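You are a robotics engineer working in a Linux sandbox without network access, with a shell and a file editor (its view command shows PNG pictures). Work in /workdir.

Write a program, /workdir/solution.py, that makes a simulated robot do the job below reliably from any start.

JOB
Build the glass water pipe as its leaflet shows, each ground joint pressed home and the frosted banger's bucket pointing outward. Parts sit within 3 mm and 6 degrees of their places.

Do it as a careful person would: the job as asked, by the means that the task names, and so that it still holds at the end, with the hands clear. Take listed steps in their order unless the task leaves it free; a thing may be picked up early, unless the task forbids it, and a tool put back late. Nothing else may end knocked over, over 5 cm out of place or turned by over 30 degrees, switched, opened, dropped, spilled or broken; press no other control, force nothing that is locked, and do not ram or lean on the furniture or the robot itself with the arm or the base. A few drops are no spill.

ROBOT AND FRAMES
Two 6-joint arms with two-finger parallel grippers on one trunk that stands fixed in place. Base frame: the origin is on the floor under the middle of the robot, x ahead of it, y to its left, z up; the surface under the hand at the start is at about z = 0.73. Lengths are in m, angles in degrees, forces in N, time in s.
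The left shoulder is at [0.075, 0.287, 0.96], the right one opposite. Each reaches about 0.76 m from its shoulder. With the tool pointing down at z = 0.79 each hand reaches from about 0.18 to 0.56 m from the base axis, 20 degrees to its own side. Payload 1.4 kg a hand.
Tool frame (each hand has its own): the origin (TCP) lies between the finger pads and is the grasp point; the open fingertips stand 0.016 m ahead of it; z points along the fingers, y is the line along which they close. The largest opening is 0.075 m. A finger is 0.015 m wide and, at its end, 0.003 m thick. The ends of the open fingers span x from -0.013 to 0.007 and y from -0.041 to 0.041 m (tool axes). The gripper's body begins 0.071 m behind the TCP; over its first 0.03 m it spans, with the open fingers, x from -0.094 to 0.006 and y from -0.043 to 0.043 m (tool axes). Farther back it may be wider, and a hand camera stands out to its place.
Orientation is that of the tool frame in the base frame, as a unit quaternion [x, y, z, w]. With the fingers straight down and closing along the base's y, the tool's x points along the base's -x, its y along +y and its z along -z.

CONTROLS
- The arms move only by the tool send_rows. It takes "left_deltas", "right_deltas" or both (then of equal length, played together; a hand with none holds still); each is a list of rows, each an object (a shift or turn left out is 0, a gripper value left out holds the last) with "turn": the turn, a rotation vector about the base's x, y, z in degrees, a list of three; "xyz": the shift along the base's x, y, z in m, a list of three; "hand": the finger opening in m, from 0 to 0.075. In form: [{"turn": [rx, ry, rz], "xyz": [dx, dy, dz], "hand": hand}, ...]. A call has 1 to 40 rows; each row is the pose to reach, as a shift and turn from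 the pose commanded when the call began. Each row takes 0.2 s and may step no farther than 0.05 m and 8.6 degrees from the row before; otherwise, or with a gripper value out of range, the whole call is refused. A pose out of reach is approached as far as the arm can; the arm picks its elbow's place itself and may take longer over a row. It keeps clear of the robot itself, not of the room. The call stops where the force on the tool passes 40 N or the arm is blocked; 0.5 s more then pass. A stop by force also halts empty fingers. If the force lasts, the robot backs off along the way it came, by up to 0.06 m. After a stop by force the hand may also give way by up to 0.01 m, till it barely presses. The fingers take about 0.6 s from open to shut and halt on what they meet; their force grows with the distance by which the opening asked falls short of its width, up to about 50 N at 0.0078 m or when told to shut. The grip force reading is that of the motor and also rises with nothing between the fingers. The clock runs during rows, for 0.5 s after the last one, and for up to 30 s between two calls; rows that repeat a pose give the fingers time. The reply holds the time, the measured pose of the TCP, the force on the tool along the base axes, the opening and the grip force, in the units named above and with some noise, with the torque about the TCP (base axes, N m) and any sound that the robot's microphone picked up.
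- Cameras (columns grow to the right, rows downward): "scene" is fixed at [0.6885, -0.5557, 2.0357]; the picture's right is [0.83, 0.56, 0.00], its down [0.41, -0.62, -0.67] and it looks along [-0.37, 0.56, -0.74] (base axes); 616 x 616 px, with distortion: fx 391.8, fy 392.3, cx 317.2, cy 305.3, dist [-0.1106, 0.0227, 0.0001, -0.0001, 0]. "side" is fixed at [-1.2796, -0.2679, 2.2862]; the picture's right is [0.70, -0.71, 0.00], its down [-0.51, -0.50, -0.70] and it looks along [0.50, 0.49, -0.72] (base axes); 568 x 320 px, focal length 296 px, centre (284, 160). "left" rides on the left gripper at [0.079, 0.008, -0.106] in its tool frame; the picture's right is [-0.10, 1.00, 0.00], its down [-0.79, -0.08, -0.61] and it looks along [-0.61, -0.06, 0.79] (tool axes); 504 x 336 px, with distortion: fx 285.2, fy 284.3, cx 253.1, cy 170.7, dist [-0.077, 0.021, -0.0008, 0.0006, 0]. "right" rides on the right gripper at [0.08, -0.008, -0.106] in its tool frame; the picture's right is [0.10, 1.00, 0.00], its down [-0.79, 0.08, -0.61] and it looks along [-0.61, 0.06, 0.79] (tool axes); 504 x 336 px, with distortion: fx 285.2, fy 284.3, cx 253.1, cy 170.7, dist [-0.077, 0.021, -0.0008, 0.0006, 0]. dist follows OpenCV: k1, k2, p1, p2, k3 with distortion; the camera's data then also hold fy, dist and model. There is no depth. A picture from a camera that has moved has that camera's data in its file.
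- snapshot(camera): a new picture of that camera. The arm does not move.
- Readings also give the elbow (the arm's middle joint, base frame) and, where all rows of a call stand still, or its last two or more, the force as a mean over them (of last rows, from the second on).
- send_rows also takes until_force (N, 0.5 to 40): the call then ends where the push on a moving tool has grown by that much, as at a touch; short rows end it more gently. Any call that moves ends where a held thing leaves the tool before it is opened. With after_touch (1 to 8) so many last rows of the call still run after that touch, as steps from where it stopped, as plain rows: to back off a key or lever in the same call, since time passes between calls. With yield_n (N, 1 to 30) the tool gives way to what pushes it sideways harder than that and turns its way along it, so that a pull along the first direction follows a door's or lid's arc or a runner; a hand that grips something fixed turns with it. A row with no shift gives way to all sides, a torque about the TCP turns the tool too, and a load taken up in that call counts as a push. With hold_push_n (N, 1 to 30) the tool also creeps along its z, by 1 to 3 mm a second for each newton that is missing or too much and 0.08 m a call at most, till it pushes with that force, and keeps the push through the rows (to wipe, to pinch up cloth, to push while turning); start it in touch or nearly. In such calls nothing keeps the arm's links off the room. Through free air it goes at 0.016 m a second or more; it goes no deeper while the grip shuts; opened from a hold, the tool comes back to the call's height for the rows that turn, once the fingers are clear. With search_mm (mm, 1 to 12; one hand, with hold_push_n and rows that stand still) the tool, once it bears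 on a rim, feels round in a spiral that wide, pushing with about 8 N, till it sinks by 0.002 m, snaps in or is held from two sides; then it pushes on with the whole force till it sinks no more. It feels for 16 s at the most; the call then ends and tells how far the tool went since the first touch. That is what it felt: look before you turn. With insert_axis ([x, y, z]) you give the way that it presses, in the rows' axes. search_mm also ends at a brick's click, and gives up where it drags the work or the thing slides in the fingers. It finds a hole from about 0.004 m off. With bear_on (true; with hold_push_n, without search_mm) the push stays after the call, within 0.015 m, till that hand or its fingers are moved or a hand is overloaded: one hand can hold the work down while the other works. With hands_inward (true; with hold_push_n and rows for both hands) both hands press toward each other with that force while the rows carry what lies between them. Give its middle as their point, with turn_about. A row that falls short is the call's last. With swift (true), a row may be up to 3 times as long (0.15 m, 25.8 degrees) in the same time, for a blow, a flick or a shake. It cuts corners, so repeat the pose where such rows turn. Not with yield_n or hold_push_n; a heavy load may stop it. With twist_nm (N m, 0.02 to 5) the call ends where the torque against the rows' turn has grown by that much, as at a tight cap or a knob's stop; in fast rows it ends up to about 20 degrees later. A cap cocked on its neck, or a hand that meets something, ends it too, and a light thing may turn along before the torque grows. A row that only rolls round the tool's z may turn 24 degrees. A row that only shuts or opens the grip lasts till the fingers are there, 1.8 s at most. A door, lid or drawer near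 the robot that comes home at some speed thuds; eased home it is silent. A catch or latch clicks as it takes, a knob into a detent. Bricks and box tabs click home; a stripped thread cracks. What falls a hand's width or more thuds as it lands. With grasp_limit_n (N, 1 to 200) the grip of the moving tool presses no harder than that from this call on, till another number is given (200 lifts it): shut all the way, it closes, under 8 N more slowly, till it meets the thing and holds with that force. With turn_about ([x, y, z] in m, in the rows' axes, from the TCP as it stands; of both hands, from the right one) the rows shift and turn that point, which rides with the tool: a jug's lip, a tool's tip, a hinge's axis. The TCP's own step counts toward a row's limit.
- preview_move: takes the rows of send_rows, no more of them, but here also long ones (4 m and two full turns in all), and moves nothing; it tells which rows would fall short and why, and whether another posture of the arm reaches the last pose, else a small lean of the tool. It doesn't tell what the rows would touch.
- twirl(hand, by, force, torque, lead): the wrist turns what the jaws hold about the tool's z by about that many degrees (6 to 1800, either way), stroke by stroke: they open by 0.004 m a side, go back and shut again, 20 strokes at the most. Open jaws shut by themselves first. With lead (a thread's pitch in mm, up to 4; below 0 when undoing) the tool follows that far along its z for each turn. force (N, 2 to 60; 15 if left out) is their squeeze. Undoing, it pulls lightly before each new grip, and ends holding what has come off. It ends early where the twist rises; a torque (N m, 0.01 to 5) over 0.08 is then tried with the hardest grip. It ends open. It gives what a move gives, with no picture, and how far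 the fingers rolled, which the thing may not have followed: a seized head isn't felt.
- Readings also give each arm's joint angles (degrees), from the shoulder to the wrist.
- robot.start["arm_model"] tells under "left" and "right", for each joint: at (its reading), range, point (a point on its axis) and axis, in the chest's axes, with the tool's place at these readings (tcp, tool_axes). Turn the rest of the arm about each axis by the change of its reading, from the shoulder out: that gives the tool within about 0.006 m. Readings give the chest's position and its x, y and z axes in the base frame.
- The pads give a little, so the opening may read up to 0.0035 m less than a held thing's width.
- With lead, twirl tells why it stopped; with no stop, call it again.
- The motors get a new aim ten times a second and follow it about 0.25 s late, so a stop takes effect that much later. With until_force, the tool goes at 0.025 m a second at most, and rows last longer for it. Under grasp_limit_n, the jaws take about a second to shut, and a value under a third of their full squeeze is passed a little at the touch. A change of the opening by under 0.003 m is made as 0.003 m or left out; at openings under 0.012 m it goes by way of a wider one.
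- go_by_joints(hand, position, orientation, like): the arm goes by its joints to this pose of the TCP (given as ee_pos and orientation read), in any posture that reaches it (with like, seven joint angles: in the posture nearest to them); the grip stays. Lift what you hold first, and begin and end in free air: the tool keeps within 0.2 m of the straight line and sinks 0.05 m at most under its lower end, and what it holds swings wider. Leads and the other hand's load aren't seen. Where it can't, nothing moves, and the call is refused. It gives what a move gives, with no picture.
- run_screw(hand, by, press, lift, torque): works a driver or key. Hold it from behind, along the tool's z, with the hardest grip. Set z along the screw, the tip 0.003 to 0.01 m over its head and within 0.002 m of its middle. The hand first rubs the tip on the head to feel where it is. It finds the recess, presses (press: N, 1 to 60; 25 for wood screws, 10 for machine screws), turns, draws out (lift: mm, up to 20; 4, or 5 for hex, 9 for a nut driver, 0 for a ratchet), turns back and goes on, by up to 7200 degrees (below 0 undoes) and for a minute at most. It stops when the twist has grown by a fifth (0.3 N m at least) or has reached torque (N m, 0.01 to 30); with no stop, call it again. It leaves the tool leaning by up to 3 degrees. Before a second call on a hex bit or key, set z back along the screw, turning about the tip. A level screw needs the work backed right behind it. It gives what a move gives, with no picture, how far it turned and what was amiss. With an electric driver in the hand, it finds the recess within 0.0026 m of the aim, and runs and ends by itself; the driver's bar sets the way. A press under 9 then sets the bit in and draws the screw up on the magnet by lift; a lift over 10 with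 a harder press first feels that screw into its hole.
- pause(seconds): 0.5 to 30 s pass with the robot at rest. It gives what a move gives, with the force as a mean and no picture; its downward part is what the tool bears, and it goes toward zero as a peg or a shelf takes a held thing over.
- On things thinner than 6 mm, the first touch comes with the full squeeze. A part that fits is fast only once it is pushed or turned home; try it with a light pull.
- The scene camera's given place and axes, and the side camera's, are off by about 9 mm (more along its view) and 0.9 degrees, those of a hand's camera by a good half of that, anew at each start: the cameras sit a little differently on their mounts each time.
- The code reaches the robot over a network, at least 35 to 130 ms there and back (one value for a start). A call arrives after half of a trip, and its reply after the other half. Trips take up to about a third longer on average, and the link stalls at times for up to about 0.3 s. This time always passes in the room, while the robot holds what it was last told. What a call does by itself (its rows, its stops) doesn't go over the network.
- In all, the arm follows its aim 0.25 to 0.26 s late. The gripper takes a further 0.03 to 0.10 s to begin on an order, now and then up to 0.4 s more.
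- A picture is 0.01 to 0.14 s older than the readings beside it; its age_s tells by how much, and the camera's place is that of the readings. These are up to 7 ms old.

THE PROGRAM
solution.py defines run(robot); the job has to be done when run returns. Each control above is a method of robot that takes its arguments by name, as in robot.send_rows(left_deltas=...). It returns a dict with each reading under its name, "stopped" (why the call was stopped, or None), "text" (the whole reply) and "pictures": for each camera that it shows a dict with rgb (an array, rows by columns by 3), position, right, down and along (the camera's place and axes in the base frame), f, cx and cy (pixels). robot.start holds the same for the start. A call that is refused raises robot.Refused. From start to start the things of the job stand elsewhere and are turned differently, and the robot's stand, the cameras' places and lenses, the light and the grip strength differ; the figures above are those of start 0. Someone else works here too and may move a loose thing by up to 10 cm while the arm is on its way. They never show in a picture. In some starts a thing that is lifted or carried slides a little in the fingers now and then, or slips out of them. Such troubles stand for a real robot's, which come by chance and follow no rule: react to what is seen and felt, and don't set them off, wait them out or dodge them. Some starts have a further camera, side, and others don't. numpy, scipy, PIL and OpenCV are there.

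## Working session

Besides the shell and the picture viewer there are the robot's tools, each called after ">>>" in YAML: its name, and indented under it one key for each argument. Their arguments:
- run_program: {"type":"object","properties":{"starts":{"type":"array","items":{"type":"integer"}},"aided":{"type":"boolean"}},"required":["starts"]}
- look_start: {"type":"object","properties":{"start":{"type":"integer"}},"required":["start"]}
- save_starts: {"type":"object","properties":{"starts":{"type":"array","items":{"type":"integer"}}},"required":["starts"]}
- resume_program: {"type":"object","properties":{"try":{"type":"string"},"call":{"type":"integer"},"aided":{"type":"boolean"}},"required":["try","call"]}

Start 0 reads:
clock: 0.0
left_ee_pos: [0.26, 0.0812, 1.0125]
left_orientation: [0.002, 1.0, -0.004, 0.0]
left_contact_force: [0.4, 0.5, -0.2]
left_torque: [0.0, 0.0, 0.0]
left_opening: 0.0751
left_finger_force: 0.1
left_joint angles: [41.7, 12.5, 0.0, 83.3, 83.9, 89.6, 41.5]
left_elbow: [0.1179, 0.2489, 1.218]
right_ee_pos: [0.2566, -0.4732, 1.0065]
right_orientation: [0.001, 1.0, -0.007, 0.002]
right_contact_force: [-0.1, 0.6, 0.0]
right_torque: [-0.02, 0.04, -0.01]
right_opening: 0.0751
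right_finger_force: 0.1
right_joint angles: [-35.5, 4.9, 0.0, 93.4, 81.0, 90.5, -35.3]
right_elbow: [0.095, -0.3248, 1.2231]
chest position: [-0.0001, -0.0001, 0.96]
chest axes: [[1.0, 0.0, 0.0], [0.0, 1.0, 0.0], [0.0, 0.0, 1.0]]
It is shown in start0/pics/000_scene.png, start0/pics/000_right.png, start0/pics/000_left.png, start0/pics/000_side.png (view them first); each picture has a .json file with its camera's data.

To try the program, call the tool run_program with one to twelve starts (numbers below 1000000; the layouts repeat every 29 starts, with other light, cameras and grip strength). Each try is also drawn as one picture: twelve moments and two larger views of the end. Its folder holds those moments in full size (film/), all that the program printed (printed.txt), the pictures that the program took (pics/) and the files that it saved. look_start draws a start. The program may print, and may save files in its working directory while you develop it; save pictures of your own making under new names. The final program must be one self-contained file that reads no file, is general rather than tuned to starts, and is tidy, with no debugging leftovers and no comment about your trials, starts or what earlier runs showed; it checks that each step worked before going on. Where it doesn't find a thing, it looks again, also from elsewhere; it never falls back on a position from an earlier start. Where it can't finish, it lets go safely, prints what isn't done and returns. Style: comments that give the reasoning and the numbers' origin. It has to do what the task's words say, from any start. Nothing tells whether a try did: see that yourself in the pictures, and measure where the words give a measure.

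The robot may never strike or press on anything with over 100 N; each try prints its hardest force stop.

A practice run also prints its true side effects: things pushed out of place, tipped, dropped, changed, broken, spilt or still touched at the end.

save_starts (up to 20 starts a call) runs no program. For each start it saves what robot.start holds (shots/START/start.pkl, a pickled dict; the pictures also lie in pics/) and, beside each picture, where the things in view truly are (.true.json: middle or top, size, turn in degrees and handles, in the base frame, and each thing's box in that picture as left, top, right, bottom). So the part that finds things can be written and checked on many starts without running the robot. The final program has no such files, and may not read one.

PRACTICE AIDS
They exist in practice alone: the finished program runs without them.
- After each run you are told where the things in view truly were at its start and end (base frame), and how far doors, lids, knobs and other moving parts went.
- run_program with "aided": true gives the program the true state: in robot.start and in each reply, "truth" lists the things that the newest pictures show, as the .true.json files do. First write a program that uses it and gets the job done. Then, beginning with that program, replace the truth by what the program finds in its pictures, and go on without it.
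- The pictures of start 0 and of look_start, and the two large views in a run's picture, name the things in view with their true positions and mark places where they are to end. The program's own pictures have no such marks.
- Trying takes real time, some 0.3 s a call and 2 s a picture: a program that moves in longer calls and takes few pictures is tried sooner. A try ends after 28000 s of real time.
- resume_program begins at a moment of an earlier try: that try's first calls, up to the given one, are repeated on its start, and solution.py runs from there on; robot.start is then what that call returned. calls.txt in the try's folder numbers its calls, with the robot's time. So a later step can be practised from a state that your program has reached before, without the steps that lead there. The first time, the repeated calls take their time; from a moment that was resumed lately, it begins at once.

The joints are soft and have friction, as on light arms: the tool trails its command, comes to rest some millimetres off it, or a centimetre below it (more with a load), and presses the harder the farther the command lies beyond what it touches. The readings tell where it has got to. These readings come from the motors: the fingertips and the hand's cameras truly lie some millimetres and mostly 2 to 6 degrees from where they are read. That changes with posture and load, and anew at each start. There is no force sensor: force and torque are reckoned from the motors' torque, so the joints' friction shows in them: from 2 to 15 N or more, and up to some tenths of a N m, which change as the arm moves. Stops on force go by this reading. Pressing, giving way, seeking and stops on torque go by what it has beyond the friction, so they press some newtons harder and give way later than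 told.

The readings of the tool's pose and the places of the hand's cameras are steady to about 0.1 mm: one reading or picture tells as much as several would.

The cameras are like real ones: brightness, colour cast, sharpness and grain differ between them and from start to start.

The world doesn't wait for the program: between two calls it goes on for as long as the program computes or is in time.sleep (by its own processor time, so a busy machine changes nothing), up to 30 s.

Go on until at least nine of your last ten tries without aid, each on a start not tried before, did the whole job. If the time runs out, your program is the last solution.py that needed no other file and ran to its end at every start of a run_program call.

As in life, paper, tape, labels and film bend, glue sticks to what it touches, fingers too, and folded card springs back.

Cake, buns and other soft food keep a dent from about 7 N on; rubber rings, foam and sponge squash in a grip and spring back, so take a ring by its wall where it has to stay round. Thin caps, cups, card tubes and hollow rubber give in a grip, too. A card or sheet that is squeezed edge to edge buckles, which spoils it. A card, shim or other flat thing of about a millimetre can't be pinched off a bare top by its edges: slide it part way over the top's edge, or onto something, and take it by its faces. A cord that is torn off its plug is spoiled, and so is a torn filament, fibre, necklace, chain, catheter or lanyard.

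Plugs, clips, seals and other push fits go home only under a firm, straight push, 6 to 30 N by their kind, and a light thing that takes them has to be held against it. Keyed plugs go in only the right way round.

```bash
cd /workdir; ls -laR . | head -50; cat start0/pics/*.json; nproc; free -g; python3 -V; pip list 2>/dev/null
```

```text
.:
total 16
drwxr-xr-x  4 agent agent 4096 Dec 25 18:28 .
drwxr-xr-x 22 root  root  4096 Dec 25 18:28 ..
drwxr-xr-x  2 agent agent 4096 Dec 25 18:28 pics
drwxr-xr-x  3 agent agent 4096 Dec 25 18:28 start0

./pics:
total 8
drwxr-xr-x 2 agent agent 4096 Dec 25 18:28 .
drwxr-xr-x 4 agent agent 4096 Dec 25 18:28 ..

./start0:
total 12
drwxr-xr-x 3 agent agent 4096 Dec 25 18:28 .
drwxr-xr-x 4 agent agent 4096 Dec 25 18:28 ..
drwxr-xr-x 2 agent agent 4096 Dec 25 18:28 pics

./start0/pics:
total 1376
drwxr-xr-x 2 agent agent   4096 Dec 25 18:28 .
drwxr-xr-x 3 agent agent   4096 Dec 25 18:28 ..
-rw-r--r-- 1 agent agent    276 Jan  1  1970 000_left.json
-rw-r--r-- 1 agent agent 229196 Jan  1  1970 000_left.png
-rw-r--r-- 1 agent agent    276 Jan  1  1970 000_right.json
-rw-r--r-- 1 agent agent 259650 Jan  1  1970 000_right.png
-rw-r--r-- 1 agent agent    274 Jan  1  1970 000_scene.json
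-rw-r--r-- 1 agent agent 607361 Jan  1  1970 000_scene.png
-rw-r--r-- 1 agent agent    198 Jan  1  1970 000_side.json
-rw-r--r-- 1 agent agent 282528 Jan  1  1970 000_side.png
{"position": [0.1811, 0.0898, 1.1193], "right": [0.0997, 0.995, -0.0085], "down": [0.7875, -0.0737, 0.6118], "along": [0.6082, -0.0677, -0.7909], "f": 285.2, "cx": 253.1, "cy": 170.7, "fy": 284.3, "dist": [-0.077, 0.021, -0.0008, 0.0006, 0], "model": "radial", "age_s": 0.045}{"position": [0.176, -0.4788, 1.1123], "right": [-0.0963, 0.9953, -0.0144], "down": [0.7851, 0.0848, 0.6136], "along": [0.6119, 0.0478, -0.7895], "f": 285.2, "cx": 253.1, "cy": 170.7, "fy": 284.3, "dist": [-0.077, 0.021, -0.0008, 0.0006, 0], "model": "radial", "age_s": 0.026}{"position": [0.6885, -0.5557, 2.0357], "right": [0.8303, 0.5574, 0.0], "down": [0.4137, -0.6163, -0.67], "along": [-0.3735, 0.5563, -0.7423], "f": 391.8, "cx": 317.2, "cy": 305.3, "fy": 392.3, "dist": [-0.1106, 0.0227, 0.0001, -0.0001, 0], "model": "radial", "age_s": 0.11}{"position": [-1.2796, -0.2679, 2.2862], "right": [0.7021, -0.7121, 0.0], "down": [-0.511, -0.5038, -0.6965], "along": [0.4959, 0.489, -0.7176], "f": 296.0, "cx": 284.0, "cy": 160.0, "age_s": 0.076}2
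               total        used        free      shared  buff/cache   available
Mem:               3           0           3           0           0           3
Swap:              0           0           0
Python 3.13.15
```

View /workdir/start0/pics/000_scene.png

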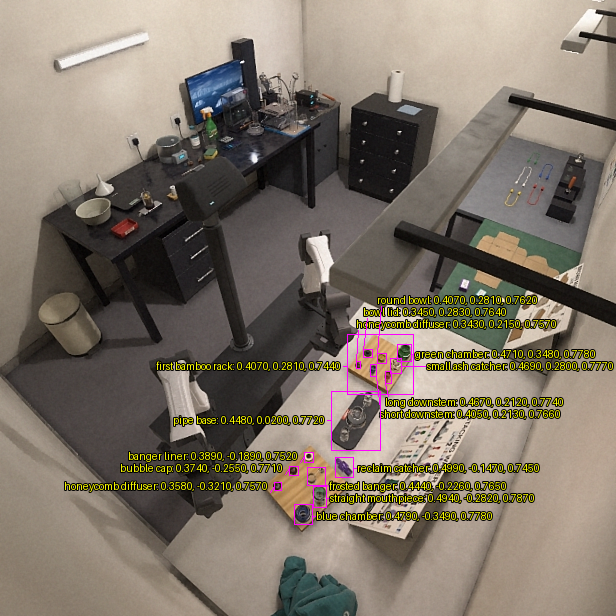

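View /workdir/start0/pics/000_right.png

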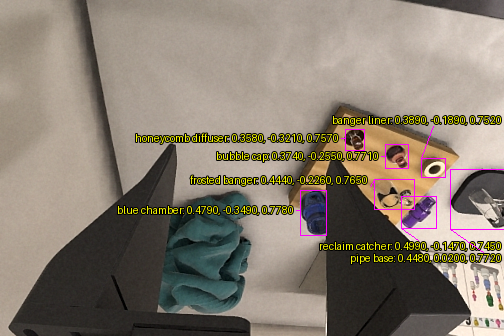

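View /workdir/start0/pics/000_left.png

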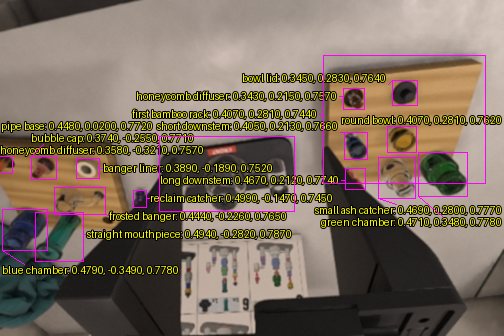

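View /workdir/start0/pics/000_side.png

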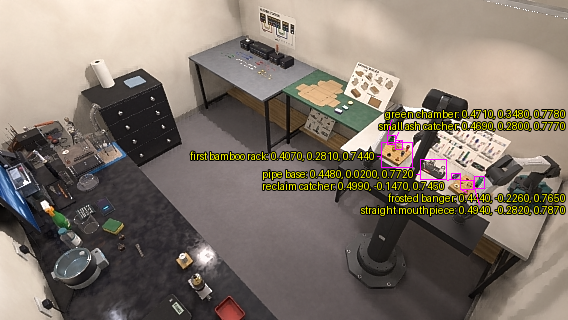

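>>> save_starts:
  starts: [0,1,2,3,4,5,6,7,8,9,10,11,12,13,14,15,16,17,18,19]

```text
shots/0: start.pkl, pics/000_scene.true.json, pics/000_right.true.json, pics/000_left.true.json, pics/000_side.true.json
shots/1: start.pkl, pics/000_scene.true.json, pics/000_right.true.json, pics/000_left.true.json, pics/000_side.true.json
shots/2: start.pkl, pics/000_scene.true.json, pics/000_right.true.json, pics/000_left.true.json, pics/000_side.true.json
shots/3: start.pkl, pics/000_scene.true.json, pics/000_right.true.json, pics/000_left.true.json, pics/000_side.true.json
shots/4: start.pkl, pics/000_scene.true.json, pics/000_right.true.json, pics/000_left.true.json, pics/000_side.true.json
shots/5: start.pkl, pics/000_scene.true.json, pics/000_right.true.json, pics/000_left.true.json, pics/000_side.true.json
shots/6: start.pkl, pics/000_scene.true.json, pics/000_right.true.json, pics/000_left.true.json, pics/000_side.true.json
shots/7: start.pkl, pics/000_scene.true.json, pics/000_right.true.json, pics/000_left.true.json, pics/000_side.true.json
shots/8: start.pkl, pics/000_scene.true.json, pics/000_right.true.json, pics/000_left.true.json, pics/000_side.true.json
shots/9: start.pkl, pics/000_scene.true.json, pics/000_right.true.json, pics/000_left.true.json, pics/000_side.true.json
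shots/10: start.pkl, pics/000_scene.true.json, pics/000_right.true.json, pics/000_left.true.json, pics/000_side.true.json
shots/11: start.pkl, pics/000_scene.true.json, pics/000_right.true.json, pics/000_left.true.json, pics/000_side.true.json
shots/12: start.pkl, pics/000_scene.true.json, pics/000_right.true.json, pics/000_left.true.json, pics/000_side.true.json
shots/13: start.pkl, pics/000_scene.true.json, pics/000_right.true.json, pics/000_left.true.json, pics/000_side.true.json
shots/14: start.pkl, pics/000_scene.true.json, pics/000_right.true.json, pics/000_left.true.json, pics/000_side.true.json
shots/15: start.pkl, pics/000_scene.true.json, pics/000_right.true.json, pics/000_left.true.json, pics/000_side.true.json
shots/16: start.pkl, pics/000_scene.true.json, pics/000_right.true.json, pics/000_left.true.json, pics/000_side.true.json
shots/17: start.pkl, pics/000_scene.true.json, pics/000_right.true.json, pics/000_left.true.json, pics/000_side.true.json
shots/18: start.pkl, pics/000_scene.true.json, pics/000_right.true.json, pics/000_left.true.json, pics/000_side.true.json
shots/19: start.pkl, pics/000_scene.true.json, pics/000_right.true.json, pics/000_left.true.json, pics/000_side.true.json
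```

>>> look_start:
  start: 1

```text
clock: 0.0
left_ee_pos: [0.3379, 0.2022, 0.9554]
left_orientation: [0.0, 1.0, -0.002, -0.001]
left_contact_force: [0.1, -0.4, -0.3]
left_torque: [0.02, -0.02, 0.01]
left_opening: 0.0749
left_finger_force: 0.2
left_joint angles: [16.8, 14.4, 0.0, 93.9, 71.8, 89.7, 16.8]
left_elbow: [0.1421, 0.275, 1.2161]
right_ee_pos: [0.344, -0.4976, 0.9566]
right_orientation: [0.002, 1.0, -0.004, 0.003]
right_contact_force: [0.0, 0.3, -0.5]
right_torque: [-0.02, 0.0, 0.02]
right_opening: 0.0749
right_finger_force: 0.1
right_joint angles: [-31.0, 24.3, 0.0, 80.2, 75.0, 90.1, -30.8]
right_elbow: [0.1701, -0.3661, 1.201]
chest position: [0.0001, 0.0001, 0.9601]
chest axes: [[1.0, 0.0004, 0.0], [-0.0004, 1.0, 0.0], [0.0, 0.0, 1.0]]
pictures: runs/002_start1/pics/000_scene.png, runs/002_start1/pics/000_right.png, runs/002_start1/pics/000_left.png, runs/002_start1/pics/000_side.png
```

>>> save_starts:
  starts: [20,21,22,23,24,25,26,27,28]

```text
shots/20: start.pkl, pics/000_scene.true.json, pics/000_right.true.json, pics/000_left.true.json, pics/000_side.true.json
shots/21: start.pkl, pics/000_scene.true.json, pics/000_right.true.json, pics/000_left.true.json, pics/000_side.true.json
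shots/22: start.pkl, pics/000_scene.true.json, pics/000_right.true.json, pics/000_left.true.json, pics/000_side.true.json
shots/23: start.pkl, pics/000_scene.true.json, pics/000_right.true.json, pics/000_left.true.json, pics/000_side.true.json
shots/24: start.pkl, pics/000_scene.true.json, pics/000_right.true.json, pics/000_left.true.json, pics/000_side.true.json
shots/25: start.pkl, pics/000_scene.true.json, pics/000_right.true.json, pics/000_left.true.json, pics/000_side.true.json
shots/26: start.pkl, pics/000_scene.true.json, pics/000_right.true.json, pics/000_left.true.json, pics/000_side.true.json
shots/27: start.pkl, pics/000_scene.true.json, pics/000_right.true.json, pics/000_left.true.json, pics/000_side.true.json
shots/28: start.pkl, pics/000_scene.true.json, pics/000_right.true.json, pics/000_left.true.json, pics/000_side.true.json
```

```bash
cd /workdir; ls shots/0 shots/0/pics; python3 - <<'E'
import json,pickle
for c in ['scene','right','left','side']:
    d=json.load(open(f'shots/0/pics/000_{c}.true.json'))
    print(c, type(d))
    if c=='scene': print(json.dumps(d,indent=None)[:9000])
s=pickle.load(open('shots/0/start.pkl','rb'))
for k,v in s.items():
    if k=='pictures':
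        for c,p in v.items(): print(c,{a:(b.shape if hasattr(b,'shape') and a=='rgb' else b) for a,b in p.items()})
    else: print(k,':',v)
E
```

```text
shots/0:
pics
start.pkl

shots/0/pics:
000_left.json
000_left.png
000_left.true.json
000_right.json
000_right.png
000_right.true.json
000_scene.json
000_scene.png
000_scene.true.json
000_side.json
000_side.png
000_side.true.json
scene <class 'dict'>
{"time_s": 0.0, "things": [{"name": "honeycomb diffuser", "centre": [0.343, 0.215, 0.757], "size": [0.026, 0.026, 0.047], "yaw": -92.0, "tilt": 0, "foot_top_z": [0.734, 0.781], "box": [356, 361, 360, 368]}, {"name": "honeycomb diffuser", "centre": [0.358, -0.321, 0.757], "size": [0.026, 0.026, 0.047], "yaw": -103.0, "tilt": 0, "foot_top_z": [0.734, 0.781], "box": [274, 482, 281, 490]}, {"name": "banger liner", "centre": [0.389, -0.189, 0.752], "size": [0.03, 0.03, 0.037], "yaw": -103.0, "tilt": 0, "foot_top_z": [0.734, 0.771], "box": [304, 452, 313, 462]}, {"name": "bubble cap", "centre": [0.374, -0.255, 0.771], "size": [0.027, 0.027, 0.04], "yaw": -103.0, "tilt": 0, "foot_top_z": [0.751, 0.791], "box": [289, 466, 298, 475]}, {"name": "bowl lid", "centre": [0.345, 0.283, 0.764], "size": [0.032, 0.032, 0.027], "yaw": -92.0, "tilt": 0, "foot_top_z": [0.751, 0.778], "box": [363, 349, 372, 357]}, {"name": "long downstem", "centre": [0.467, 0.212, 0.774], "size": [0.024, 0.024, 0.081], "yaw": -92.0, "tilt": 0, "foot_top_z": [0.734, 0.815], "box": [385, 371, 391, 383]}, {"name": "reclaim catcher", "centre": [0.499, -0.147, 0.745], "size": [0.03, 0.03, 0.067], "yaw": -15.0, "tilt": 90, "foot_top_z": [0.73, 0.76], "box": [335, 457, 353, 477]}, {"name": "blue chamber", "centre": [0.479, -0.349, 0.778], "size": [0.049, 0.047, 0.081], "yaw": -103.0, "tilt": 0, "foot_top_z": [0.738, 0.819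], "box": [294, 504, 312, 524]}, {"name": "small ash catcher", "centre": [0.469, 0.28, 0.777], "size": [0.038, 0.038, 0.079], "yaw": -92.0, "tilt": 0, "foot_top_z": [0.738, 0.817], "box": [390, 358, 401, 373]}, {"name": "frosted banger", "centre": [0.444, -0.226, 0.765], "size": [0.069, 0.03, 0.055], "yaw": -103.0, "tilt": 0, "foot_top_z": [0.738, 0.793], "box": [307, 467, 325, 485]}, {"name": "short downstem", "centre": [0.405, 0.213, 0.766], "size": [0.024, 0.024, 0.065], "yaw": -92.0, "tilt": 0, "foot_top_z": [0.734, 0.799], "box": [370, 364, 376, 376]}, {"name": "green chamber", "centre": [0.471, 0.348, 0.778], "size": [0.049, 0.047, 0.081], "yaw": -92.0, "tilt": 0, "foot_top_z": [0.738, 0.819], "box": [397, 344, 411, 361]}, {"name": "round bowl", "centre": [0.407, 0.281, 0.762], "size": [0.032, 0.032, 0.049], "yaw": -92.0, "tilt": 0, "foot_top_z": [0.738, 0.787], "box": [377, 353, 386, 363]}, {"name": "straight mouthpiece", "centre": [0.494, -0.282, 0.787], "size": [0.041, 0.039, 0.099], "yaw": -103.0, "tilt": 0, "foot_top_z": [0.738, 0.837], "box": [313, 486, 326, 507]}, {"name": "pipe base", "centre": [0.448, 0.02, 0.772], "size": [0.22, 0.096, 0.085], "yaw": -90.0, "tilt": 0, "foot_top_z": [0.73, 0.815], "box": [331, 391, 380, 450]}, {"name": "first bamboo rack", "centre": [0.407, 0.281, 0.744], "size": [0.2, 0.18, 0.029], "yaw": -92.0, "tilt": 0, "foot_top_z": [0.73, 0.759], "box": [347, 334, 413, 394]}]}
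right <class 'dict'>
left <class 'dict'>
side <class 'dict'>
stopped : None
text : clock: 0.0
left_ee_pos: [0.26, 0.0812, 1.0125]
left_orientation: [0.002, 1.0, -0.004, 0.0]
left_contact_force: [0.4, 0.5, -0.2]
left_torque: [0.0, 0.0, 0.0]
left_opening: 0.0751
left_finger_force: 0.1
left_joint angles: [41.7, 12.5, 0.0, 83.3, 83.9, 89.6, 41.5]
left_elbow: [0.1179, 0.2489, 1.218]
right_ee_pos: [0.2566, -0.4732, 1.0065]
right_orientation: [0.001, 1.0, -0.007, 0.002]
right_contact_force: [-0.1, 0.6, 0.0]
right_torque: [-0.02, 0.04, -0.01]
right_opening: 0.0751
right_finger_force: 0.1
right_joint angles: [-35.5, 4.9, 0.0, 93.4, 81.0, 90.5, -35.3]
right_elbow: [0.095, -0.3248, 1.2231]
chest position: [-0.0001, -0.0001, 0.96]
chest axes: [[1.0, 0.0, 0.0], [0.0, 1.0, 0.0], [0.0, 0.0, 1.0]]
clock : 0.0
left_ee_pos : [0.26, 0.0812, 1.0125]
left_orientation : [0.002, 1.0, -0.004, 0.0]
left_contact_force : [0.4, 0.5, -0.2]
left_torque : [0.0, 0.0, 0.0]
left_opening : 0.0751
left_finger_force : 0.1
left_joint angles : [41.7, 12.5, 0.0, 83.3, 83.9, 89.6, 41.5]
left_elbow : [0.1179, 0.2489, 1.218]
right_ee_pos : [0.2566, -0.4732, 1.0065]
right_orientation : [0.001, 1.0, -0.007, 0.002]
right_contact_force : [-0.1, 0.6, 0.0]
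right_torque : [-0.02, 0.04, -0.01]
right_opening : 0.0751
right_finger_force : 0.1
right_joint angles : [-35.5, 4.9, 0.0, 93.4, 81.0, 90.5, -35.3]
right_elbow : [0.095, -0.3248, 1.2231]
chest position : [-0.0001, -0.0001, 0.96]
chest axes : [[1.0, 0.0, 0.0], [0.0, 1.0, 0.0], [0.0, 0.0, 1.0]]
scene {'position': array([ 0.6885, -0.5557,  2.0357]), 'right': array([0.8303, 0.5574, 0.    ]), 'down': array([ 0.4137, -0.6163, -0.67  ]), 'along': array([-0.3735,  0.5563, -0.7423]), 'f': 391.8, 'cx': 317.2, 'cy': 305.3, 'fy': 392.3, 'dist': array([-1.106e-01,  2.270e-02,  1.000e-04, -1.000e-04,  0.000e+00]), 'model': 'radial', 'age_s': 0.11, 'rgb': (616, 616, 3)}
right {'position': array([ 0.176 , -0.4788,  1.1123]), 'right': array([-0.0963,  0.9953, -0.0144]), 'down': array([0.7851, 0.0848, 0.6136]), 'along': array([ 0.6119,  0.0478, -0.7895]), 'f': 285.2, 'cx': 253.1, 'cy': 170.7, 'fy': 284.3, 'dist': array([-0.077 ,  0.021 , -0.0008,  0.0006,  0.    ]), 'model': 'radial', 'age_s': 0.026, 'rgb': (336, 504, 3)}
left {'position': array([0.1811, 0.0898, 1.1193]), 'right': array([ 0.0997,  0.995 , -0.0085]), 'down': array([ 0.7875, -0.0737,  0.6118]), 'along': array([ 0.6082, -0.0677, -0.7909]), 'f': 285.2, 'cx': 253.1, 'cy': 170.7, 'fy': 284.3, 'dist': array([-0.077 ,  0.021 , -0.0008,  0.0006,  0.    ]), 'model': 'radial', 'age_s': 0.045, 'rgb': (336, 504, 3)}
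side {'position': array([-1.2796, -0.2679,  2.2862]), 'right': array([ 0.7021, -0.7121,  0.    ]), 'down': array([-0.511 , -0.5038, -0.6965]), 'along': array([ 0.4959,  0.489 , -0.7176]), 'f': 296.0, 'cx': 284.0, 'cy': 160.0, 'age_s': 0.076, 'rgb': (320, 568, 3)}
arm_model : {'left': {'at': [41.68, 12.48, 0.0, 83.3, 83.92, 89.62, 41.49], 'range': [[-148.0, 173.0], [-88.0, 118.0], [0.0, 0.0], [2.0, 175.0], [-88.0, 88.0], [2.0, 178.0], [-118.0, 118.0]], 'point': [[0.06, 0.3, -0.0409], [0.0749, 0.2867, 0.0], [0.0749, 0.2867, 0.0], [0.1175, 0.2488, 0.2578], [0.3041, 0.0827, 0.2928], [0.3339, 0.0561, 0.219], [0.3044, 0.0821, 0.1835]], 'axis': [[0.0, 0.0, -1.0], [0.6649, 0.7469, 0.0], [0.0, 0.0, 0.0], [0.6649, 0.7469, 0.0], [0.6649, 0.7469, 0.0], [0.7469, -0.6649, 0.0053], [0.0004, 0.0084, 1.0]], 'slides': [False, False, False, False, False, False, False], 'tcp': [0.2603, 0.0812, 0.0525], 'tool_axes': [[-1.0, 0.0034, 0.0004], [0.0034, 1.0, -0.0084], [-0.0004, -0.0084, -1.0]]}, 'right': {'at': [-35.47, 4.91, 0.0, 93.43, 81.01, 90.53, -35.35], 'range': [[-148.0, 173.0], [-88.0, 118.0], [0.0, 0.0], [2.0, 175.0], [-88.0, 88.0], [2.0, 178.0], [-118.0, 118.0]], 'point': [[0.06, -0.3, -0.0409], [0.0763, -0.3116, 0.0], [0.0763, -0.3116, 0.0], [0.0947, -0.3247, 0.263], [0.2992, -0.4704, 0.2869], [0.332, -0.4938, 0.2133], [0.3, -0.4714, 0.1776]], 'axis': [[0.0, 0.0, 1.0], [0.5803, 0.8144, 0.0], [0.0, 0.0, 0.0], [0.5803, 0.8144, 0.0], [0.5803, 0.8144, 0.0], [-0.8144, 0.5803, -0.0114], [0.0039, -0.0142, -0.9999]], 'slides': [False, False, False, False, False, False, False], 'tcp': [0.2565, -0.4732, 0.0464], 'tool_axes': [[-1.0, 0.0022, -0.004], [0.0023, 0.9999, -0.0142], [0.0039, -0.0142, -0.9999]]}}
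```

```bash
cd /workdir; cat > show_truth.py <<'E'
import json,pickle,sys,glob
def things(s):
    out={}
    for f in glob.glob(f'shots/{s}/pics/*.true.json'):
        for t in json.load(open(f))['things']:
            out[(t['name'],tuple(t['centre']))]=t
    return list(out.values())
if __name__=='__main__':
  for s in map(int,sys.argv[1:]):
    st=pickle.load(open(f'shots/{s}/start.pkl','rb'))
    print('== start',s,st['left_ee_pos'],st['right_ee_pos'],list(st['pictures']))
    for t in sorted(things(s),key=lambda t:t['centre'][1]):
        print('  ',t['name'].ljust(22),t['centre'],t['size'],t['yaw'],t['tilt'],t['foot_top_z'],{k:v for k,v in t.items() if k not in('name','centre','size','yaw','tilt','foot_top_z','box')})
E
python3 show_truth.py 0 1 2 3 4 5
```

```text
== start 0 [0.26, 0.0812, 1.0125] [0.2566, -0.4732, 1.0065] ['scene', 'right', 'left', 'side']
   blue chamber           [0.479, -0.349, 0.778] [0.049, 0.047, 0.081] -103.0 0 [0.738, 0.819] {}
   honeycomb diffuser     [0.358, -0.321, 0.757] [0.026, 0.026, 0.047] -103.0 0 [0.734, 0.781] {}
   straight mouthpiece    [0.494, -0.282, 0.787] [0.041, 0.039, 0.099] -103.0 0 [0.738, 0.837] {}
   bubble cap             [0.374, -0.255, 0.771] [0.027, 0.027, 0.04] -103.0 0 [0.751, 0.791] {}
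   frosted banger         [0.444, -0.226, 0.765] [0.069, 0.03, 0.055] -103.0 0 [0.738, 0.793] {}
   banger liner           [0.389, -0.189, 0.752] [0.03, 0.03, 0.037] -103.0 0 [0.734, 0.771] {}
   reclaim catcher        [0.499, -0.147, 0.745] [0.03, 0.03, 0.067] -15.0 90 [0.73, 0.76] {}
   pipe base              [0.448, 0.02, 0.772] [0.22, 0.096, 0.085] -90.0 0 [0.73, 0.815] {}
   long downstem          [0.467, 0.212, 0.774] [0.024, 0.024, 0.081] -92.0 0 [0.734, 0.815] {}
   short downstem         [0.405, 0.213, 0.766] [0.024, 0.024, 0.065] -92.0 0 [0.734, 0.799] {}
   honeycomb diffuser     [0.343, 0.215, 0.757] [0.026, 0.026, 0.047] -92.0 0 [0.734, 0.781] {}
   small ash catcher      [0.469, 0.28, 0.777] [0.038, 0.038, 0.079] -92.0 0 [0.738, 0.817] {}
   round bowl             [0.407, 0.281, 0.762] [0.032, 0.032, 0.049] -92.0 0 [0.738, 0.787] {}
   first bamboo rack      [0.407, 0.281, 0.744] [0.2, 0.18, 0.029] -92.0 0 [0.73, 0.759] {}
   bowl lid               [0.345, 0.283, 0.764] [0.032, 0.032, 0.027] -92.0 0 [0.751, 0.778] {}
   green chamber          [0.471, 0.348, 0.778] [0.049, 0.047, 0.081] -92.0 0 [0.738, 0.819] {}
== start 1 [0.3379, 0.2022, 0.9554] [0.344, -0.4976, 0.9566] ['scene', 'right', 'left', 'side']
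   honeycomb diffuser     [0.438, -0.287, 0.757] [0.026, 0.026, 0.047] -89.0 0 [0.734, 0.781] {}
   blue chamber           [0.562, -0.285, 0.778] [0.049, 0.047, 0.081] -89.0 0 [0.738, 0.819] {}
   bubble cap             [0.437, -0.219, 0.771] [0.027, 0.027, 0.04] -89.0 0 [0.751, 0.791] {}
   straight mouthpiece    [0.561, -0.217, 0.787] [0.041, 0.039, 0.099] -89.0 0 [0.738, 0.837] {}
   frosted banger         [0.498, -0.175, 0.765] [0.069, 0.03, 0.055] -89.0 0 [0.738, 0.793] {}
   banger liner           [0.436, -0.151, 0.752] [0.03, 0.03, 0.037] -89.0 0 [0.734, 0.771] {}
   reclaim catcher        [0.56, -0.149, 0.771] [0.03, 0.03, 0.067] -89.0 0 [0.738, 0.805] {}
   pipe base              [0.498, 0.07, 0.772] [0.22, 0.096, 0.085] -90.0 0 [0.73, 0.815] {}
   long downstem          [0.574, 0.22, 0.74] [0.024, 0.024, 0.081] -96.0 85 [0.72, 0.759] {}
   honeycomb diffuser     [0.432, 0.266, 0.757] [0.026, 0.026, 0.047] -78.0 0 [0.734, 0.781] {}
   short downstem         [0.492, 0.279, 0.766] [0.024, 0.024, 0.065] -78.0 0 [0.734, 0.799] {}
   bowl lid               [0.417, 0.332, 0.764] [0.032, 0.032, 0.027] -78.0 0 [0.751, 0.778] {}
   first bamboo rack      [0.478, 0.345, 0.744] [0.2, 0.18, 0.029] -78.0 0 [0.73, 0.759] {}
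   green chamber          [0.524, 0.425, 0.778] [0.049, 0.047, 0.081] -78.0 0 [0.738, 0.819] {}
   round bowl             [0.389, 0.447, 0.742] [0.032, 0.032, 0.049] 43.0 73 [0.715, 0.77] {}
   small ash catcher      [0.436, 0.501, 0.748] [0.038, 0.038, 0.079] 168.0 90 [0.723, 0.772] {}
== start 2 [0.2783, 0.4372, 0.9841] [0.2431, -0.4883, 0.9555] ['scene', 'right', 'left', 'side']
   blue chamber           [0.606, -0.375, 0.778] [0.049, 0.047, 0.081] -95.0 0 [0.738, 0.819] {}
   honeycomb diffuser     [0.483, -0.364, 0.757] [0.026, 0.026, 0.047] -95.0 0 [0.734, 0.781] {}
   straight mouthpiece    [0.612, -0.308, 0.787] [0.041, 0.039, 0.099] -95.0 0 [0.738, 0.837] {}
   second bamboo rack     [0.551, -0.302, 0.744] [0.2, 0.18, 0.029] -95.0 0 [0.73, 0.759] {}
   frosted banger         [0.555, -0.259, 0.765] [0.069, 0.03, 0.055] -95.0 0 [0.738, 0.793] {}
   reclaim catcher        [0.619, -0.24, 0.771] [0.03, 0.03, 0.067] -95.0 0 [0.738, 0.805] {}
   long downstem          [0.561, 0.168, 0.774] [0.024, 0.024, 0.081] -108.0 0 [0.734, 0.815] {}
   short downstem         [0.502, 0.187, 0.766] [0.024, 0.024, 0.065] -108.0 0 [0.734, 0.799] {}
   honeycomb diffuser     [0.443, 0.205, 0.757] [0.026, 0.026, 0.047] -108.0 0 [0.734, 0.781] {}
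   small ash catcher      [0.582, 0.233, 0.777] [0.038, 0.038, 0.079] -108.0 0 [0.738, 0.817] {}
   round bowl             [0.523, 0.252, 0.762] [0.032, 0.032, 0.049] -107.0 0 [0.738, 0.787] {}
   first bamboo rack      [0.523, 0.252, 0.744] [0.2, 0.18, 0.029] -108.0 0 [0.73, 0.759] {}
   green chamber          [0.602, 0.298, 0.778] [0.049, 0.047, 0.081] -108.0 0 [0.738, 0.819] {}
== start 3 [0.34, 0.2014, 0.9811] [0.2704, -0.4574, 0.9962] ['scene', 'right', 'left', 'side']
   honeycomb diffuser     [0.384, -0.273, 0.757] [0.026, 0.026, 0.047] -97.0 0 [0.734, 0.781] {}
   straight mouthpiece    [0.515, -0.22, 0.787] [0.041, 0.039, 0.099] -97.0 0 [0.738, 0.837] {}
   second bamboo rack     [0.453, -0.213, 0.744] [0.2, 0.18, 0.029] -97.0 0 [0.73, 0.759] {}
   bubble cap             [0.391, -0.206, 0.771] [0.027, 0.027, 0.04] -97.0 0 [0.751, 0.791] {}
   frosted banger         [0.458, -0.17, 0.765] [0.069, 0.03, 0.055] -97.0 0 [0.738, 0.793] {}
   reclaim catcher        [0.523, -0.153, 0.771] [0.03, 0.03, 0.067] -97.0 0 [0.738, 0.805] {}
   banger liner           [0.399, -0.138, 0.752] [0.03, 0.03, 0.037] -97.0 0 [0.734, 0.771] {}
   pipe base              [0.448, 0.07, 0.772] [0.22, 0.096, 0.085] -90.0 0 [0.73, 0.815] {}
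   honeycomb diffuser     [0.377, 0.239, 0.757] [0.026, 0.026, 0.047] -77.0 0 [0.734, 0.781] {}
   short downstem         [0.437, 0.253, 0.766] [0.024, 0.024, 0.065] -77.0 0 [0.734, 0.799] {}
   long downstem          [0.497, 0.268, 0.774] [0.024, 0.024, 0.081] -77.0 0 [0.734, 0.815] {}
   bowl lid               [0.361, 0.305, 0.764] [0.032, 0.032, 0.027] -77.0 0 [0.751, 0.778] {}
   round bowl             [0.421, 0.32, 0.762] [0.032, 0.032, 0.049] -77.0 0 [0.738, 0.787] {}
   first bamboo rack      [0.421, 0.32, 0.744] [0.2, 0.18, 0.029] -77.0 0 [0.73, 0.759] {}
   small ash catcher      [0.482, 0.334, 0.777] [0.038, 0.038, 0.079] -77.0 0 [0.738, 0.817] {}
   green chamber          [0.466, 0.4, 0.778] [0.049, 0.047, 0.081] -77.0 0 [0.738, 0.819] {}
== start 4 [0.2672, 0.4556, 0.985] [0.2558, -0.469, 0.9792] ['scene', 'right', 'left', 'side']
   blue chamber           [0.539, -0.319, 0.778] [0.049, 0.047, 0.081] -102.0 0 [0.738, 0.819] {}
   honeycomb diffuser     [0.418, -0.293, 0.757] [0.026, 0.026, 0.047] -102.0 0 [0.734, 0.781] {}
   straight mouthpiece    [0.554, -0.253, 0.787] [0.041, 0.039, 0.099] -102.0 0 [0.738, 0.837] {}
   second bamboo rack     [0.493, -0.24, 0.744] [0.2, 0.18, 0.029] -102.0 0 [0.73, 0.759] {}
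   bubble cap             [0.433, -0.226, 0.771] [0.027, 0.027, 0.04] -102.0 0 [0.751, 0.791] {}
   frosted banger         [0.503, -0.197, 0.765] [0.069, 0.03, 0.055] -102.0 0 [0.738, 0.793] {}
   reclaim catcher        [0.568, -0.187, 0.771] [0.03, 0.03, 0.067] -102.0 0 [0.738, 0.805] {}
   banger liner           [0.447, -0.16, 0.752] [0.03, 0.03, 0.037] -102.0 0 [0.734, 0.771] {}
   honeycomb diffuser     [0.408, 0.209, 0.757] [0.026, 0.026, 0.047] -88.0 0 [0.734, 0.781] {}
   long downstem          [0.532, 0.214, 0.774] [0.024, 0.024, 0.081] -88.0 0 [0.734, 0.815] {}
   bowl lid               [0.405, 0.277, 0.764] [0.032, 0.032, 0.027] -88.0 0 [0.751, 0.778] {}
   round bowl             [0.467, 0.279, 0.762] [0.032, 0.032, 0.049] -88.0 0 [0.738, 0.787] {}
   first bamboo rack      [0.467, 0.279, 0.744] [0.2, 0.18, 0.029] -88.0 0 [0.73, 0.759] {}
   small ash catcher      [0.529, 0.282, 0.777] [0.038, 0.038, 0.079] -88.0 0 [0.738, 0.817] {}
   green chamber          [0.527, 0.35, 0.778] [0.049, 0.047, 0.081] -88.0 0 [0.738, 0.819] {}
   short downstem         [0.491, 0.435, 0.741] [0.024, 0.024, 0.065] 162.0 82 [0.724, 0.757] {}
== start 5 [0.2512, 0.4772, 0.9854] [0.2748, -0.4455, 0.9946] ['scene', 'right', 'left', 'side']
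   blue chamber           [0.54, -0.282, 0.778] [0.049, 0.047, 0.081] -95.0 0 [0.738, 0.819] {}
   honeycomb diffuser     [0.417, -0.271, 0.757] [0.026, 0.026, 0.047] -95.0 0 [0.734, 0.781] {}
   straight mouthpiece    [0.546, -0.214, 0.787] [0.041, 0.039, 0.099] -95.0 0 [0.738, 0.837] {}
   second bamboo rack     [0.484, -0.209, 0.744] [0.2, 0.18, 0.029] -95.0 0 [0.73, 0.759] {}
   bubble cap             [0.422, -0.204, 0.771] [0.027, 0.027, 0.04] -95.0 0 [0.751, 0.791] {}
   reclaim catcher        [0.552, -0.146, 0.771] [0.03, 0.03, 0.067] -95.0 0 [0.738, 0.805] {}
   banger liner           [0.428, -0.136, 0.752] [0.03, 0.03, 0.037] -95.0 0 [0.734, 0.771] {}
   frosted banger         [0.494, -0.111, 0.764] [0.069, 0.03, 0.055] -67.0 15 [0.728, 0.8] {}
   long downstem          [0.568, 0.223, 0.74] [0.024, 0.024, 0.081] -113.0 85 [0.72, 0.759] {}
   honeycomb diffuser     [0.43, 0.271, 0.757] [0.026, 0.026, 0.047] -90.0 0 [0.734, 0.781] {}
   bowl lid               [0.43, 0.339, 0.764] [0.032, 0.032, 0.027] -90.0 0 [0.751, 0.778] {}
   small ash catcher      [0.554, 0.34, 0.777] [0.038, 0.038, 0.079] -90.0 0 [0.738, 0.817] {}
   round bowl             [0.492, 0.34, 0.762] [0.032, 0.032, 0.049] -89.0 0 [0.738, 0.787] {}
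   first bamboo rack      [0.492, 0.34, 0.744] [0.2, 0.18, 0.029] -90.0 0 [0.73, 0.759] {}
   green chamber          [0.553, 0.408, 0.778] [0.049, 0.047, 0.081] -90.0 0 [0.738, 0.819] {}
   short downstem         [0.326, 0.462, 0.741] [0.024, 0.024, 0.065] -28.0 82 [0.724, 0.757] {}
```

```bash
cd /workdir; python3 - <<'E'
from PIL import Image
import numpy as np
ims=[Image.open(f'shots/{s}/pics/000_scene.png') for s in range(12)]
print([i.size for i in ims])
W=Image.new('RGB',(4*480,3*480))
for k,i in enumerate(ims):
    i=i.copy(); i.thumbnail((480,480)); W.paste(i,((k%4)*480,(k//4)*480))
W.save('/tmp/a.png')
E
```

```text
[(616, 616), (616, 616), (616, 616), (616, 616), (616, 616), (616, 616), (616, 616), (616, 616), (616, 616), (616, 616), (616, 616), (616, 616)]
```

View /tmp/a.png

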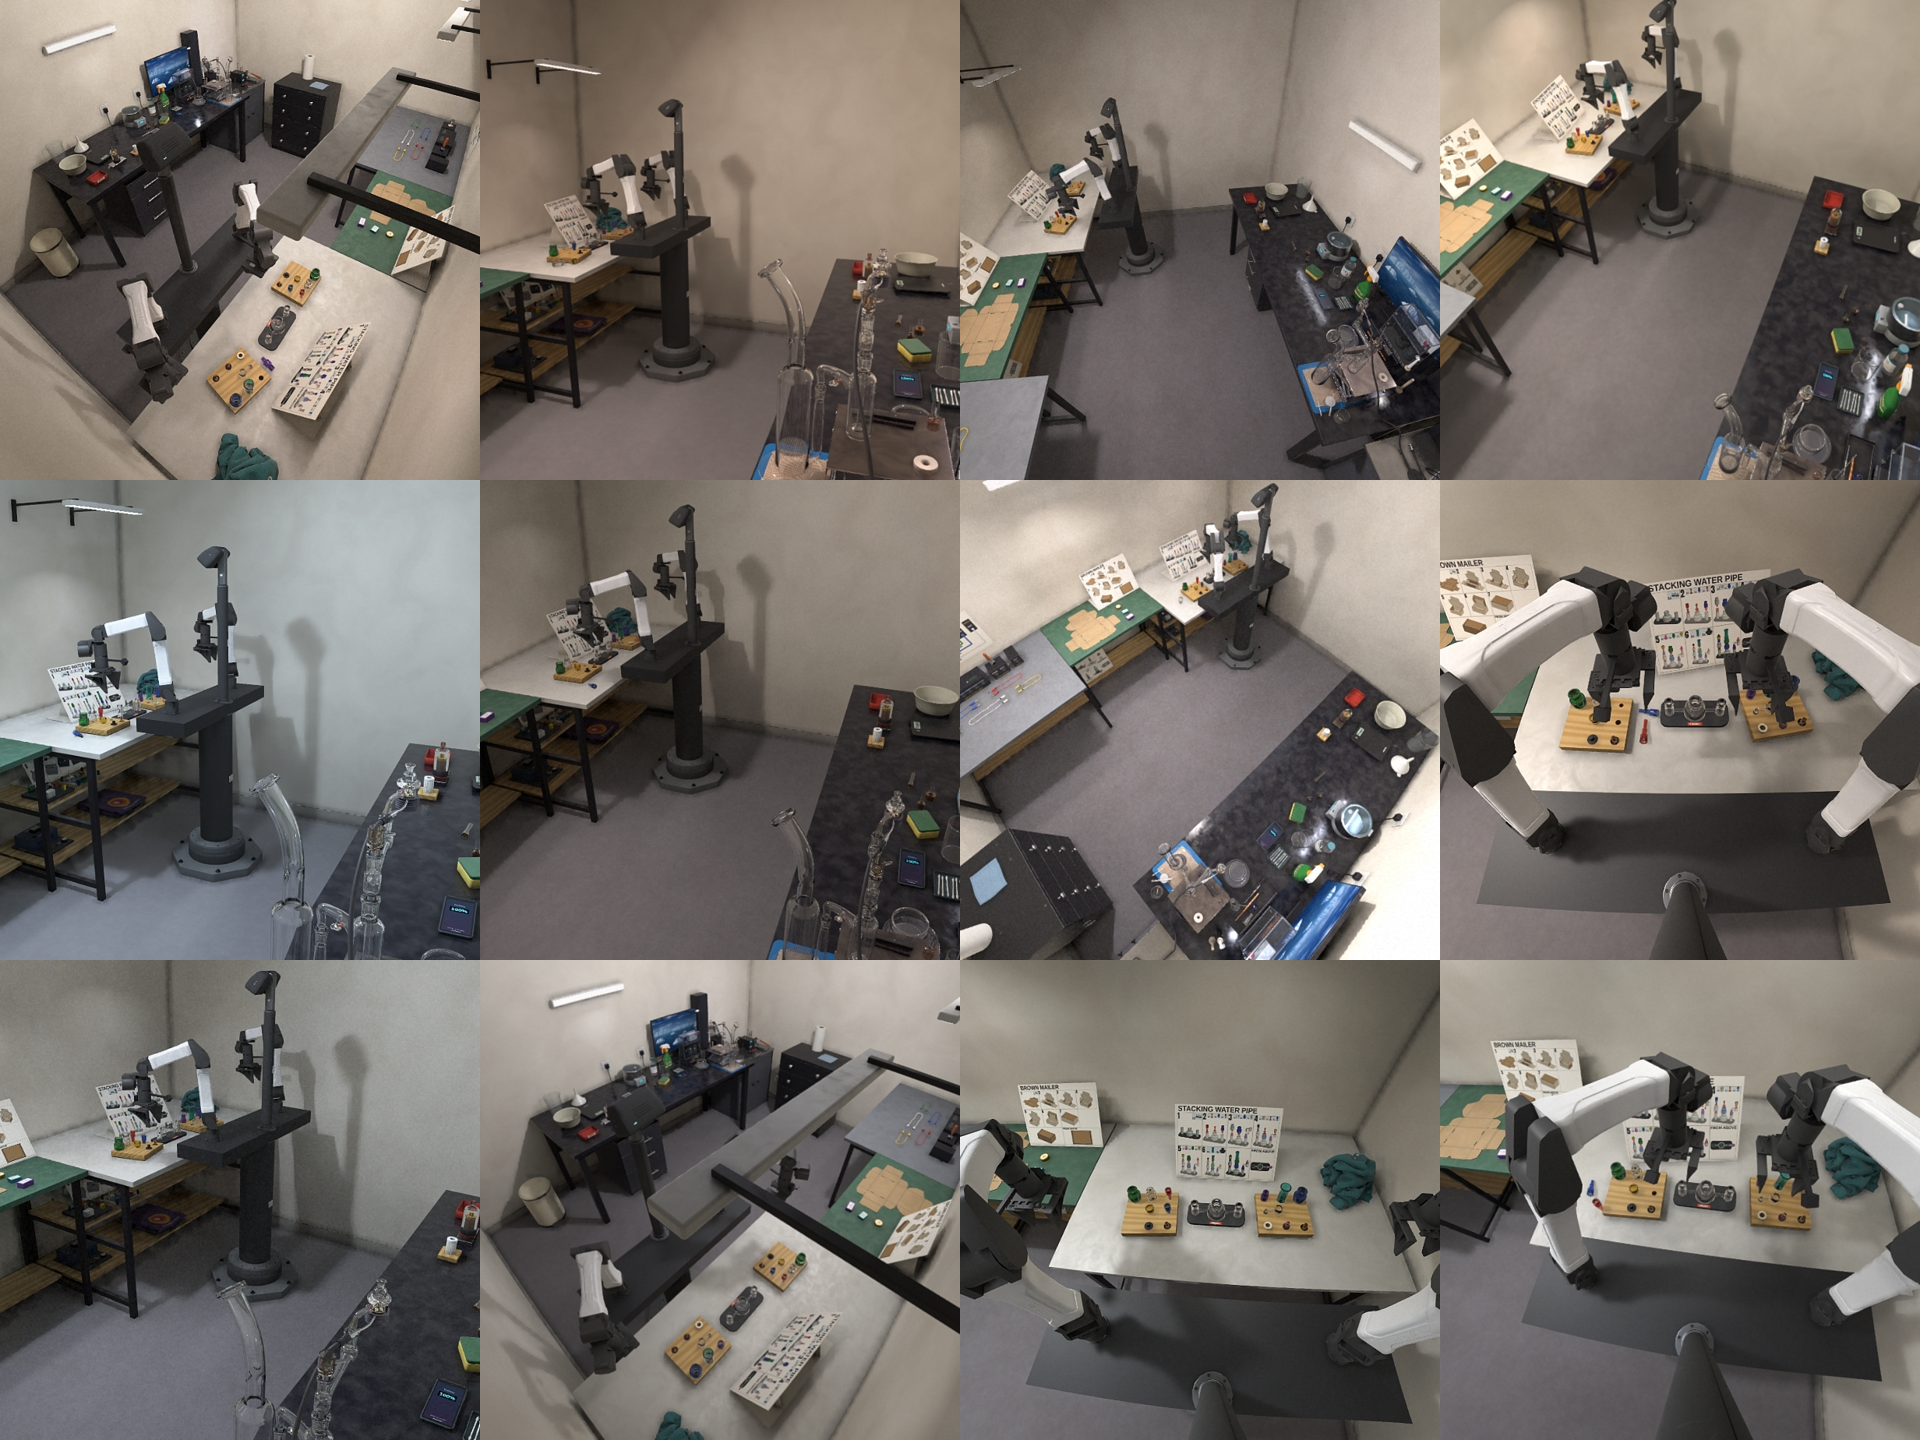

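```bash
cd /workdir; python3 - <<'E'
from show_truth import things
import pickle,numpy as np
for s in range(29):
    T=things(s); st=pickle.load(open(f'shots/{s}/start.pkl','rb'))
    g=lambda n:[(t['centre'][:2],t['yaw']) for t in T if t['name']==n]
    print(s,len(T),'base',g('pipe base'),'r1',g('first bamboo rack'),'r2',g('second bamboo rack'), {k:(p['rgb'].shape[:2],p['f']) for k,p in st['pictures'].items() if k in('left','right')})
    for t in T:
        if t['tilt']>1 or t['foot_top_z'][0]<0.7335 and 'rack' not in t['name'] and 'base' not in t['name']: print('       ',t['name'],t['centre'],t['yaw'],t['tilt'],t['foot_top_z'])
E
```

```text
0 16 base [([0.448, 0.02], -90.0)] r1 [([0.407, 0.281], -92.0)] r2 [] {'right': ((336, 504), 285.2), 'left': ((336, 504), 285.2)}
        reclaim catcher [0.499, -0.147, 0.745] -15.0 90 [0.73, 0.76]
1 16 base [([0.498, 0.07], -90.0)] r1 [([0.478, 0.345], -78.0)] r2 [] {'right': ((336, 504), 285.2), 'left': ((336, 504), 285.2)}
        long downstem [0.574, 0.22, 0.74] -96.0 85 [0.72, 0.759]
        small ash catcher [0.436, 0.501, 0.748] 168.0 90 [0.723, 0.772]
        round bowl [0.389, 0.447, 0.742] 43.0 73 [0.715, 0.77]
2 13 base [] r1 [([0.523, 0.252], -108.0)] r2 [([0.551, -0.302], -95.0)] {'right': ((336, 504), 285.2), 'left': ((336, 504), 285.2)}
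3 16 base [([0.448, 0.07], -90.0)] r1 [([0.421, 0.32], -77.0)] r2 [([0.453, -0.213], -97.0)] {'right': ((336, 504), 285.2), 'left': ((336, 504), 285.2)}
4 16 base [] r1 [([0.467, 0.279], -88.0)] r2 [([0.493, -0.24], -102.0)] {'right': ((336, 504), 285.2), 'left': ((336, 504), 285.2)}
        short downstem [0.491, 0.435, 0.741] 162.0 82 [0.724, 0.757]
5 16 base [] r1 [([0.492, 0.34], -90.0)] r2 [([0.484, -0.209], -95.0)] {'right': ((336, 504), 285.2), 'left': ((336, 504), 285.2)}
        long downstem [0.568, 0.223, 0.74] -113.0 85 [0.72, 0.759]
        frosted banger [0.494, -0.111, 0.764] -67.0 15 [0.728, 0.8]
        short downstem [0.326, 0.462, 0.741] -28.0 82 [0.724, 0.757]
6 16 base [([0.398, 0.02], -90.0)] r1 [] r2 [([0.381, -0.221], -91.0)] {'right': ((336, 504), 285.2), 'left': ((336, 504), 285.2)}
        small ash catcher [0.353, 0.458, 0.748] -128.0 90 [0.723, 0.772]
7 16 base [([0.448, -0.03], -90.0)] r1 [([0.405, 0.276], -92.0)] r2 [] {'right': ((336, 504), 285.2), 'left': ((336, 504), 285.2)}
        long downstem [0.383, 0.127, 0.74] 76.0 85 [0.72, 0.759]
        short downstem [0.452, 0.119, 0.74] -10.0 82 [0.72, 0.76]
8 15 base [] r1 [([0.478, 0.343], -77.0)] r2 [([0.486, -0.192], -95.0)] {'right': ((336, 504), 285.2), 'left': ((336, 504), 285.2)}
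9 16 base [] r1 [([0.454, 0.304], -91.0)] r2 [([0.43, -0.232], -91.0)] {'right': ((336, 504), 285.2), 'left': ((336, 504), 285.2)}
10 16 base [] r1 [([0.478, 0.267], -85.0)] r2 [([0.51, -0.233], -88.0)] {'right': ((336, 504), 285.2), 'left': ((336, 504), 285.2)}
11 16 base [([0.398, 0.02], -90.0)] r1 [([0.371, 0.264], -87.0)] r2 [] {'right': ((336, 504), 285.2), 'left': ((336, 504), 285.2)}
        long downstem [0.294, 0.367, 0.77] 159.0 0 [0.73, 0.811]
        short downstem [0.377, 0.44, 0.741] 14.0 82 [0.724, 0.757]
12 16 base [([0.448, -0.03], -90.0)] r1 [] r2 [([0.453, -0.305], -91.0)] {'right': ((336, 504), 285.2), 'left': ((336, 504), 285.2)}
        short downstem [0.435, 0.131, 0.741] 156.0 82 [0.724, 0.757]
13 16 base [([0.498, 0.12], -90.0)] r1 [([0.426, 0.413], -76.0)] r2 [] {'right': ((336, 504), 285.2), 'left': ((336, 504), 285.2)}
        long downstem [0.515, 0.321, 0.77] -93.0 0 [0.73, 0.811]
14 16 base [([0.398, -0.03], -90.0)] r1 [] r2 [([0.384, -0.316], -91.0)] {'right': ((336, 504), 285.2), 'left': ((336, 504), 285.2)}
        reclaim catcher [0.519, -0.207, 0.745] -60.0 90 [0.73, 0.76]
        frosted banger [0.399, -0.219, 0.764] -96.0 14 [0.729, 0.799]
15 16 base [] r1 [([0.505, 0.306], -90.0)] r2 [([0.492, -0.209], -98.0)] {'right': ((336, 504), 285.2), 'left': ((336, 504), 285.2)}
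        banger liner [0.376, -0.079, 0.743] -143.0 83 [0.721, 0.765]
        long downstem [0.347, 0.229, 0.74] -159.0 85 [0.72, 0.759]
        reclaim catcher [0.366, -0.134, 0.745] 91.0 90 [0.73, 0.76]
16 16 base [] r1 [([0.476, 0.332], -84.0)] r2 [] {'right': ((336, 504), 285.2), 'left': ((336, 504), 285.2)}Traceback (most recent call last):
  File "<stdin>", line 8, in <module>
KeyError: 'tilt'
```

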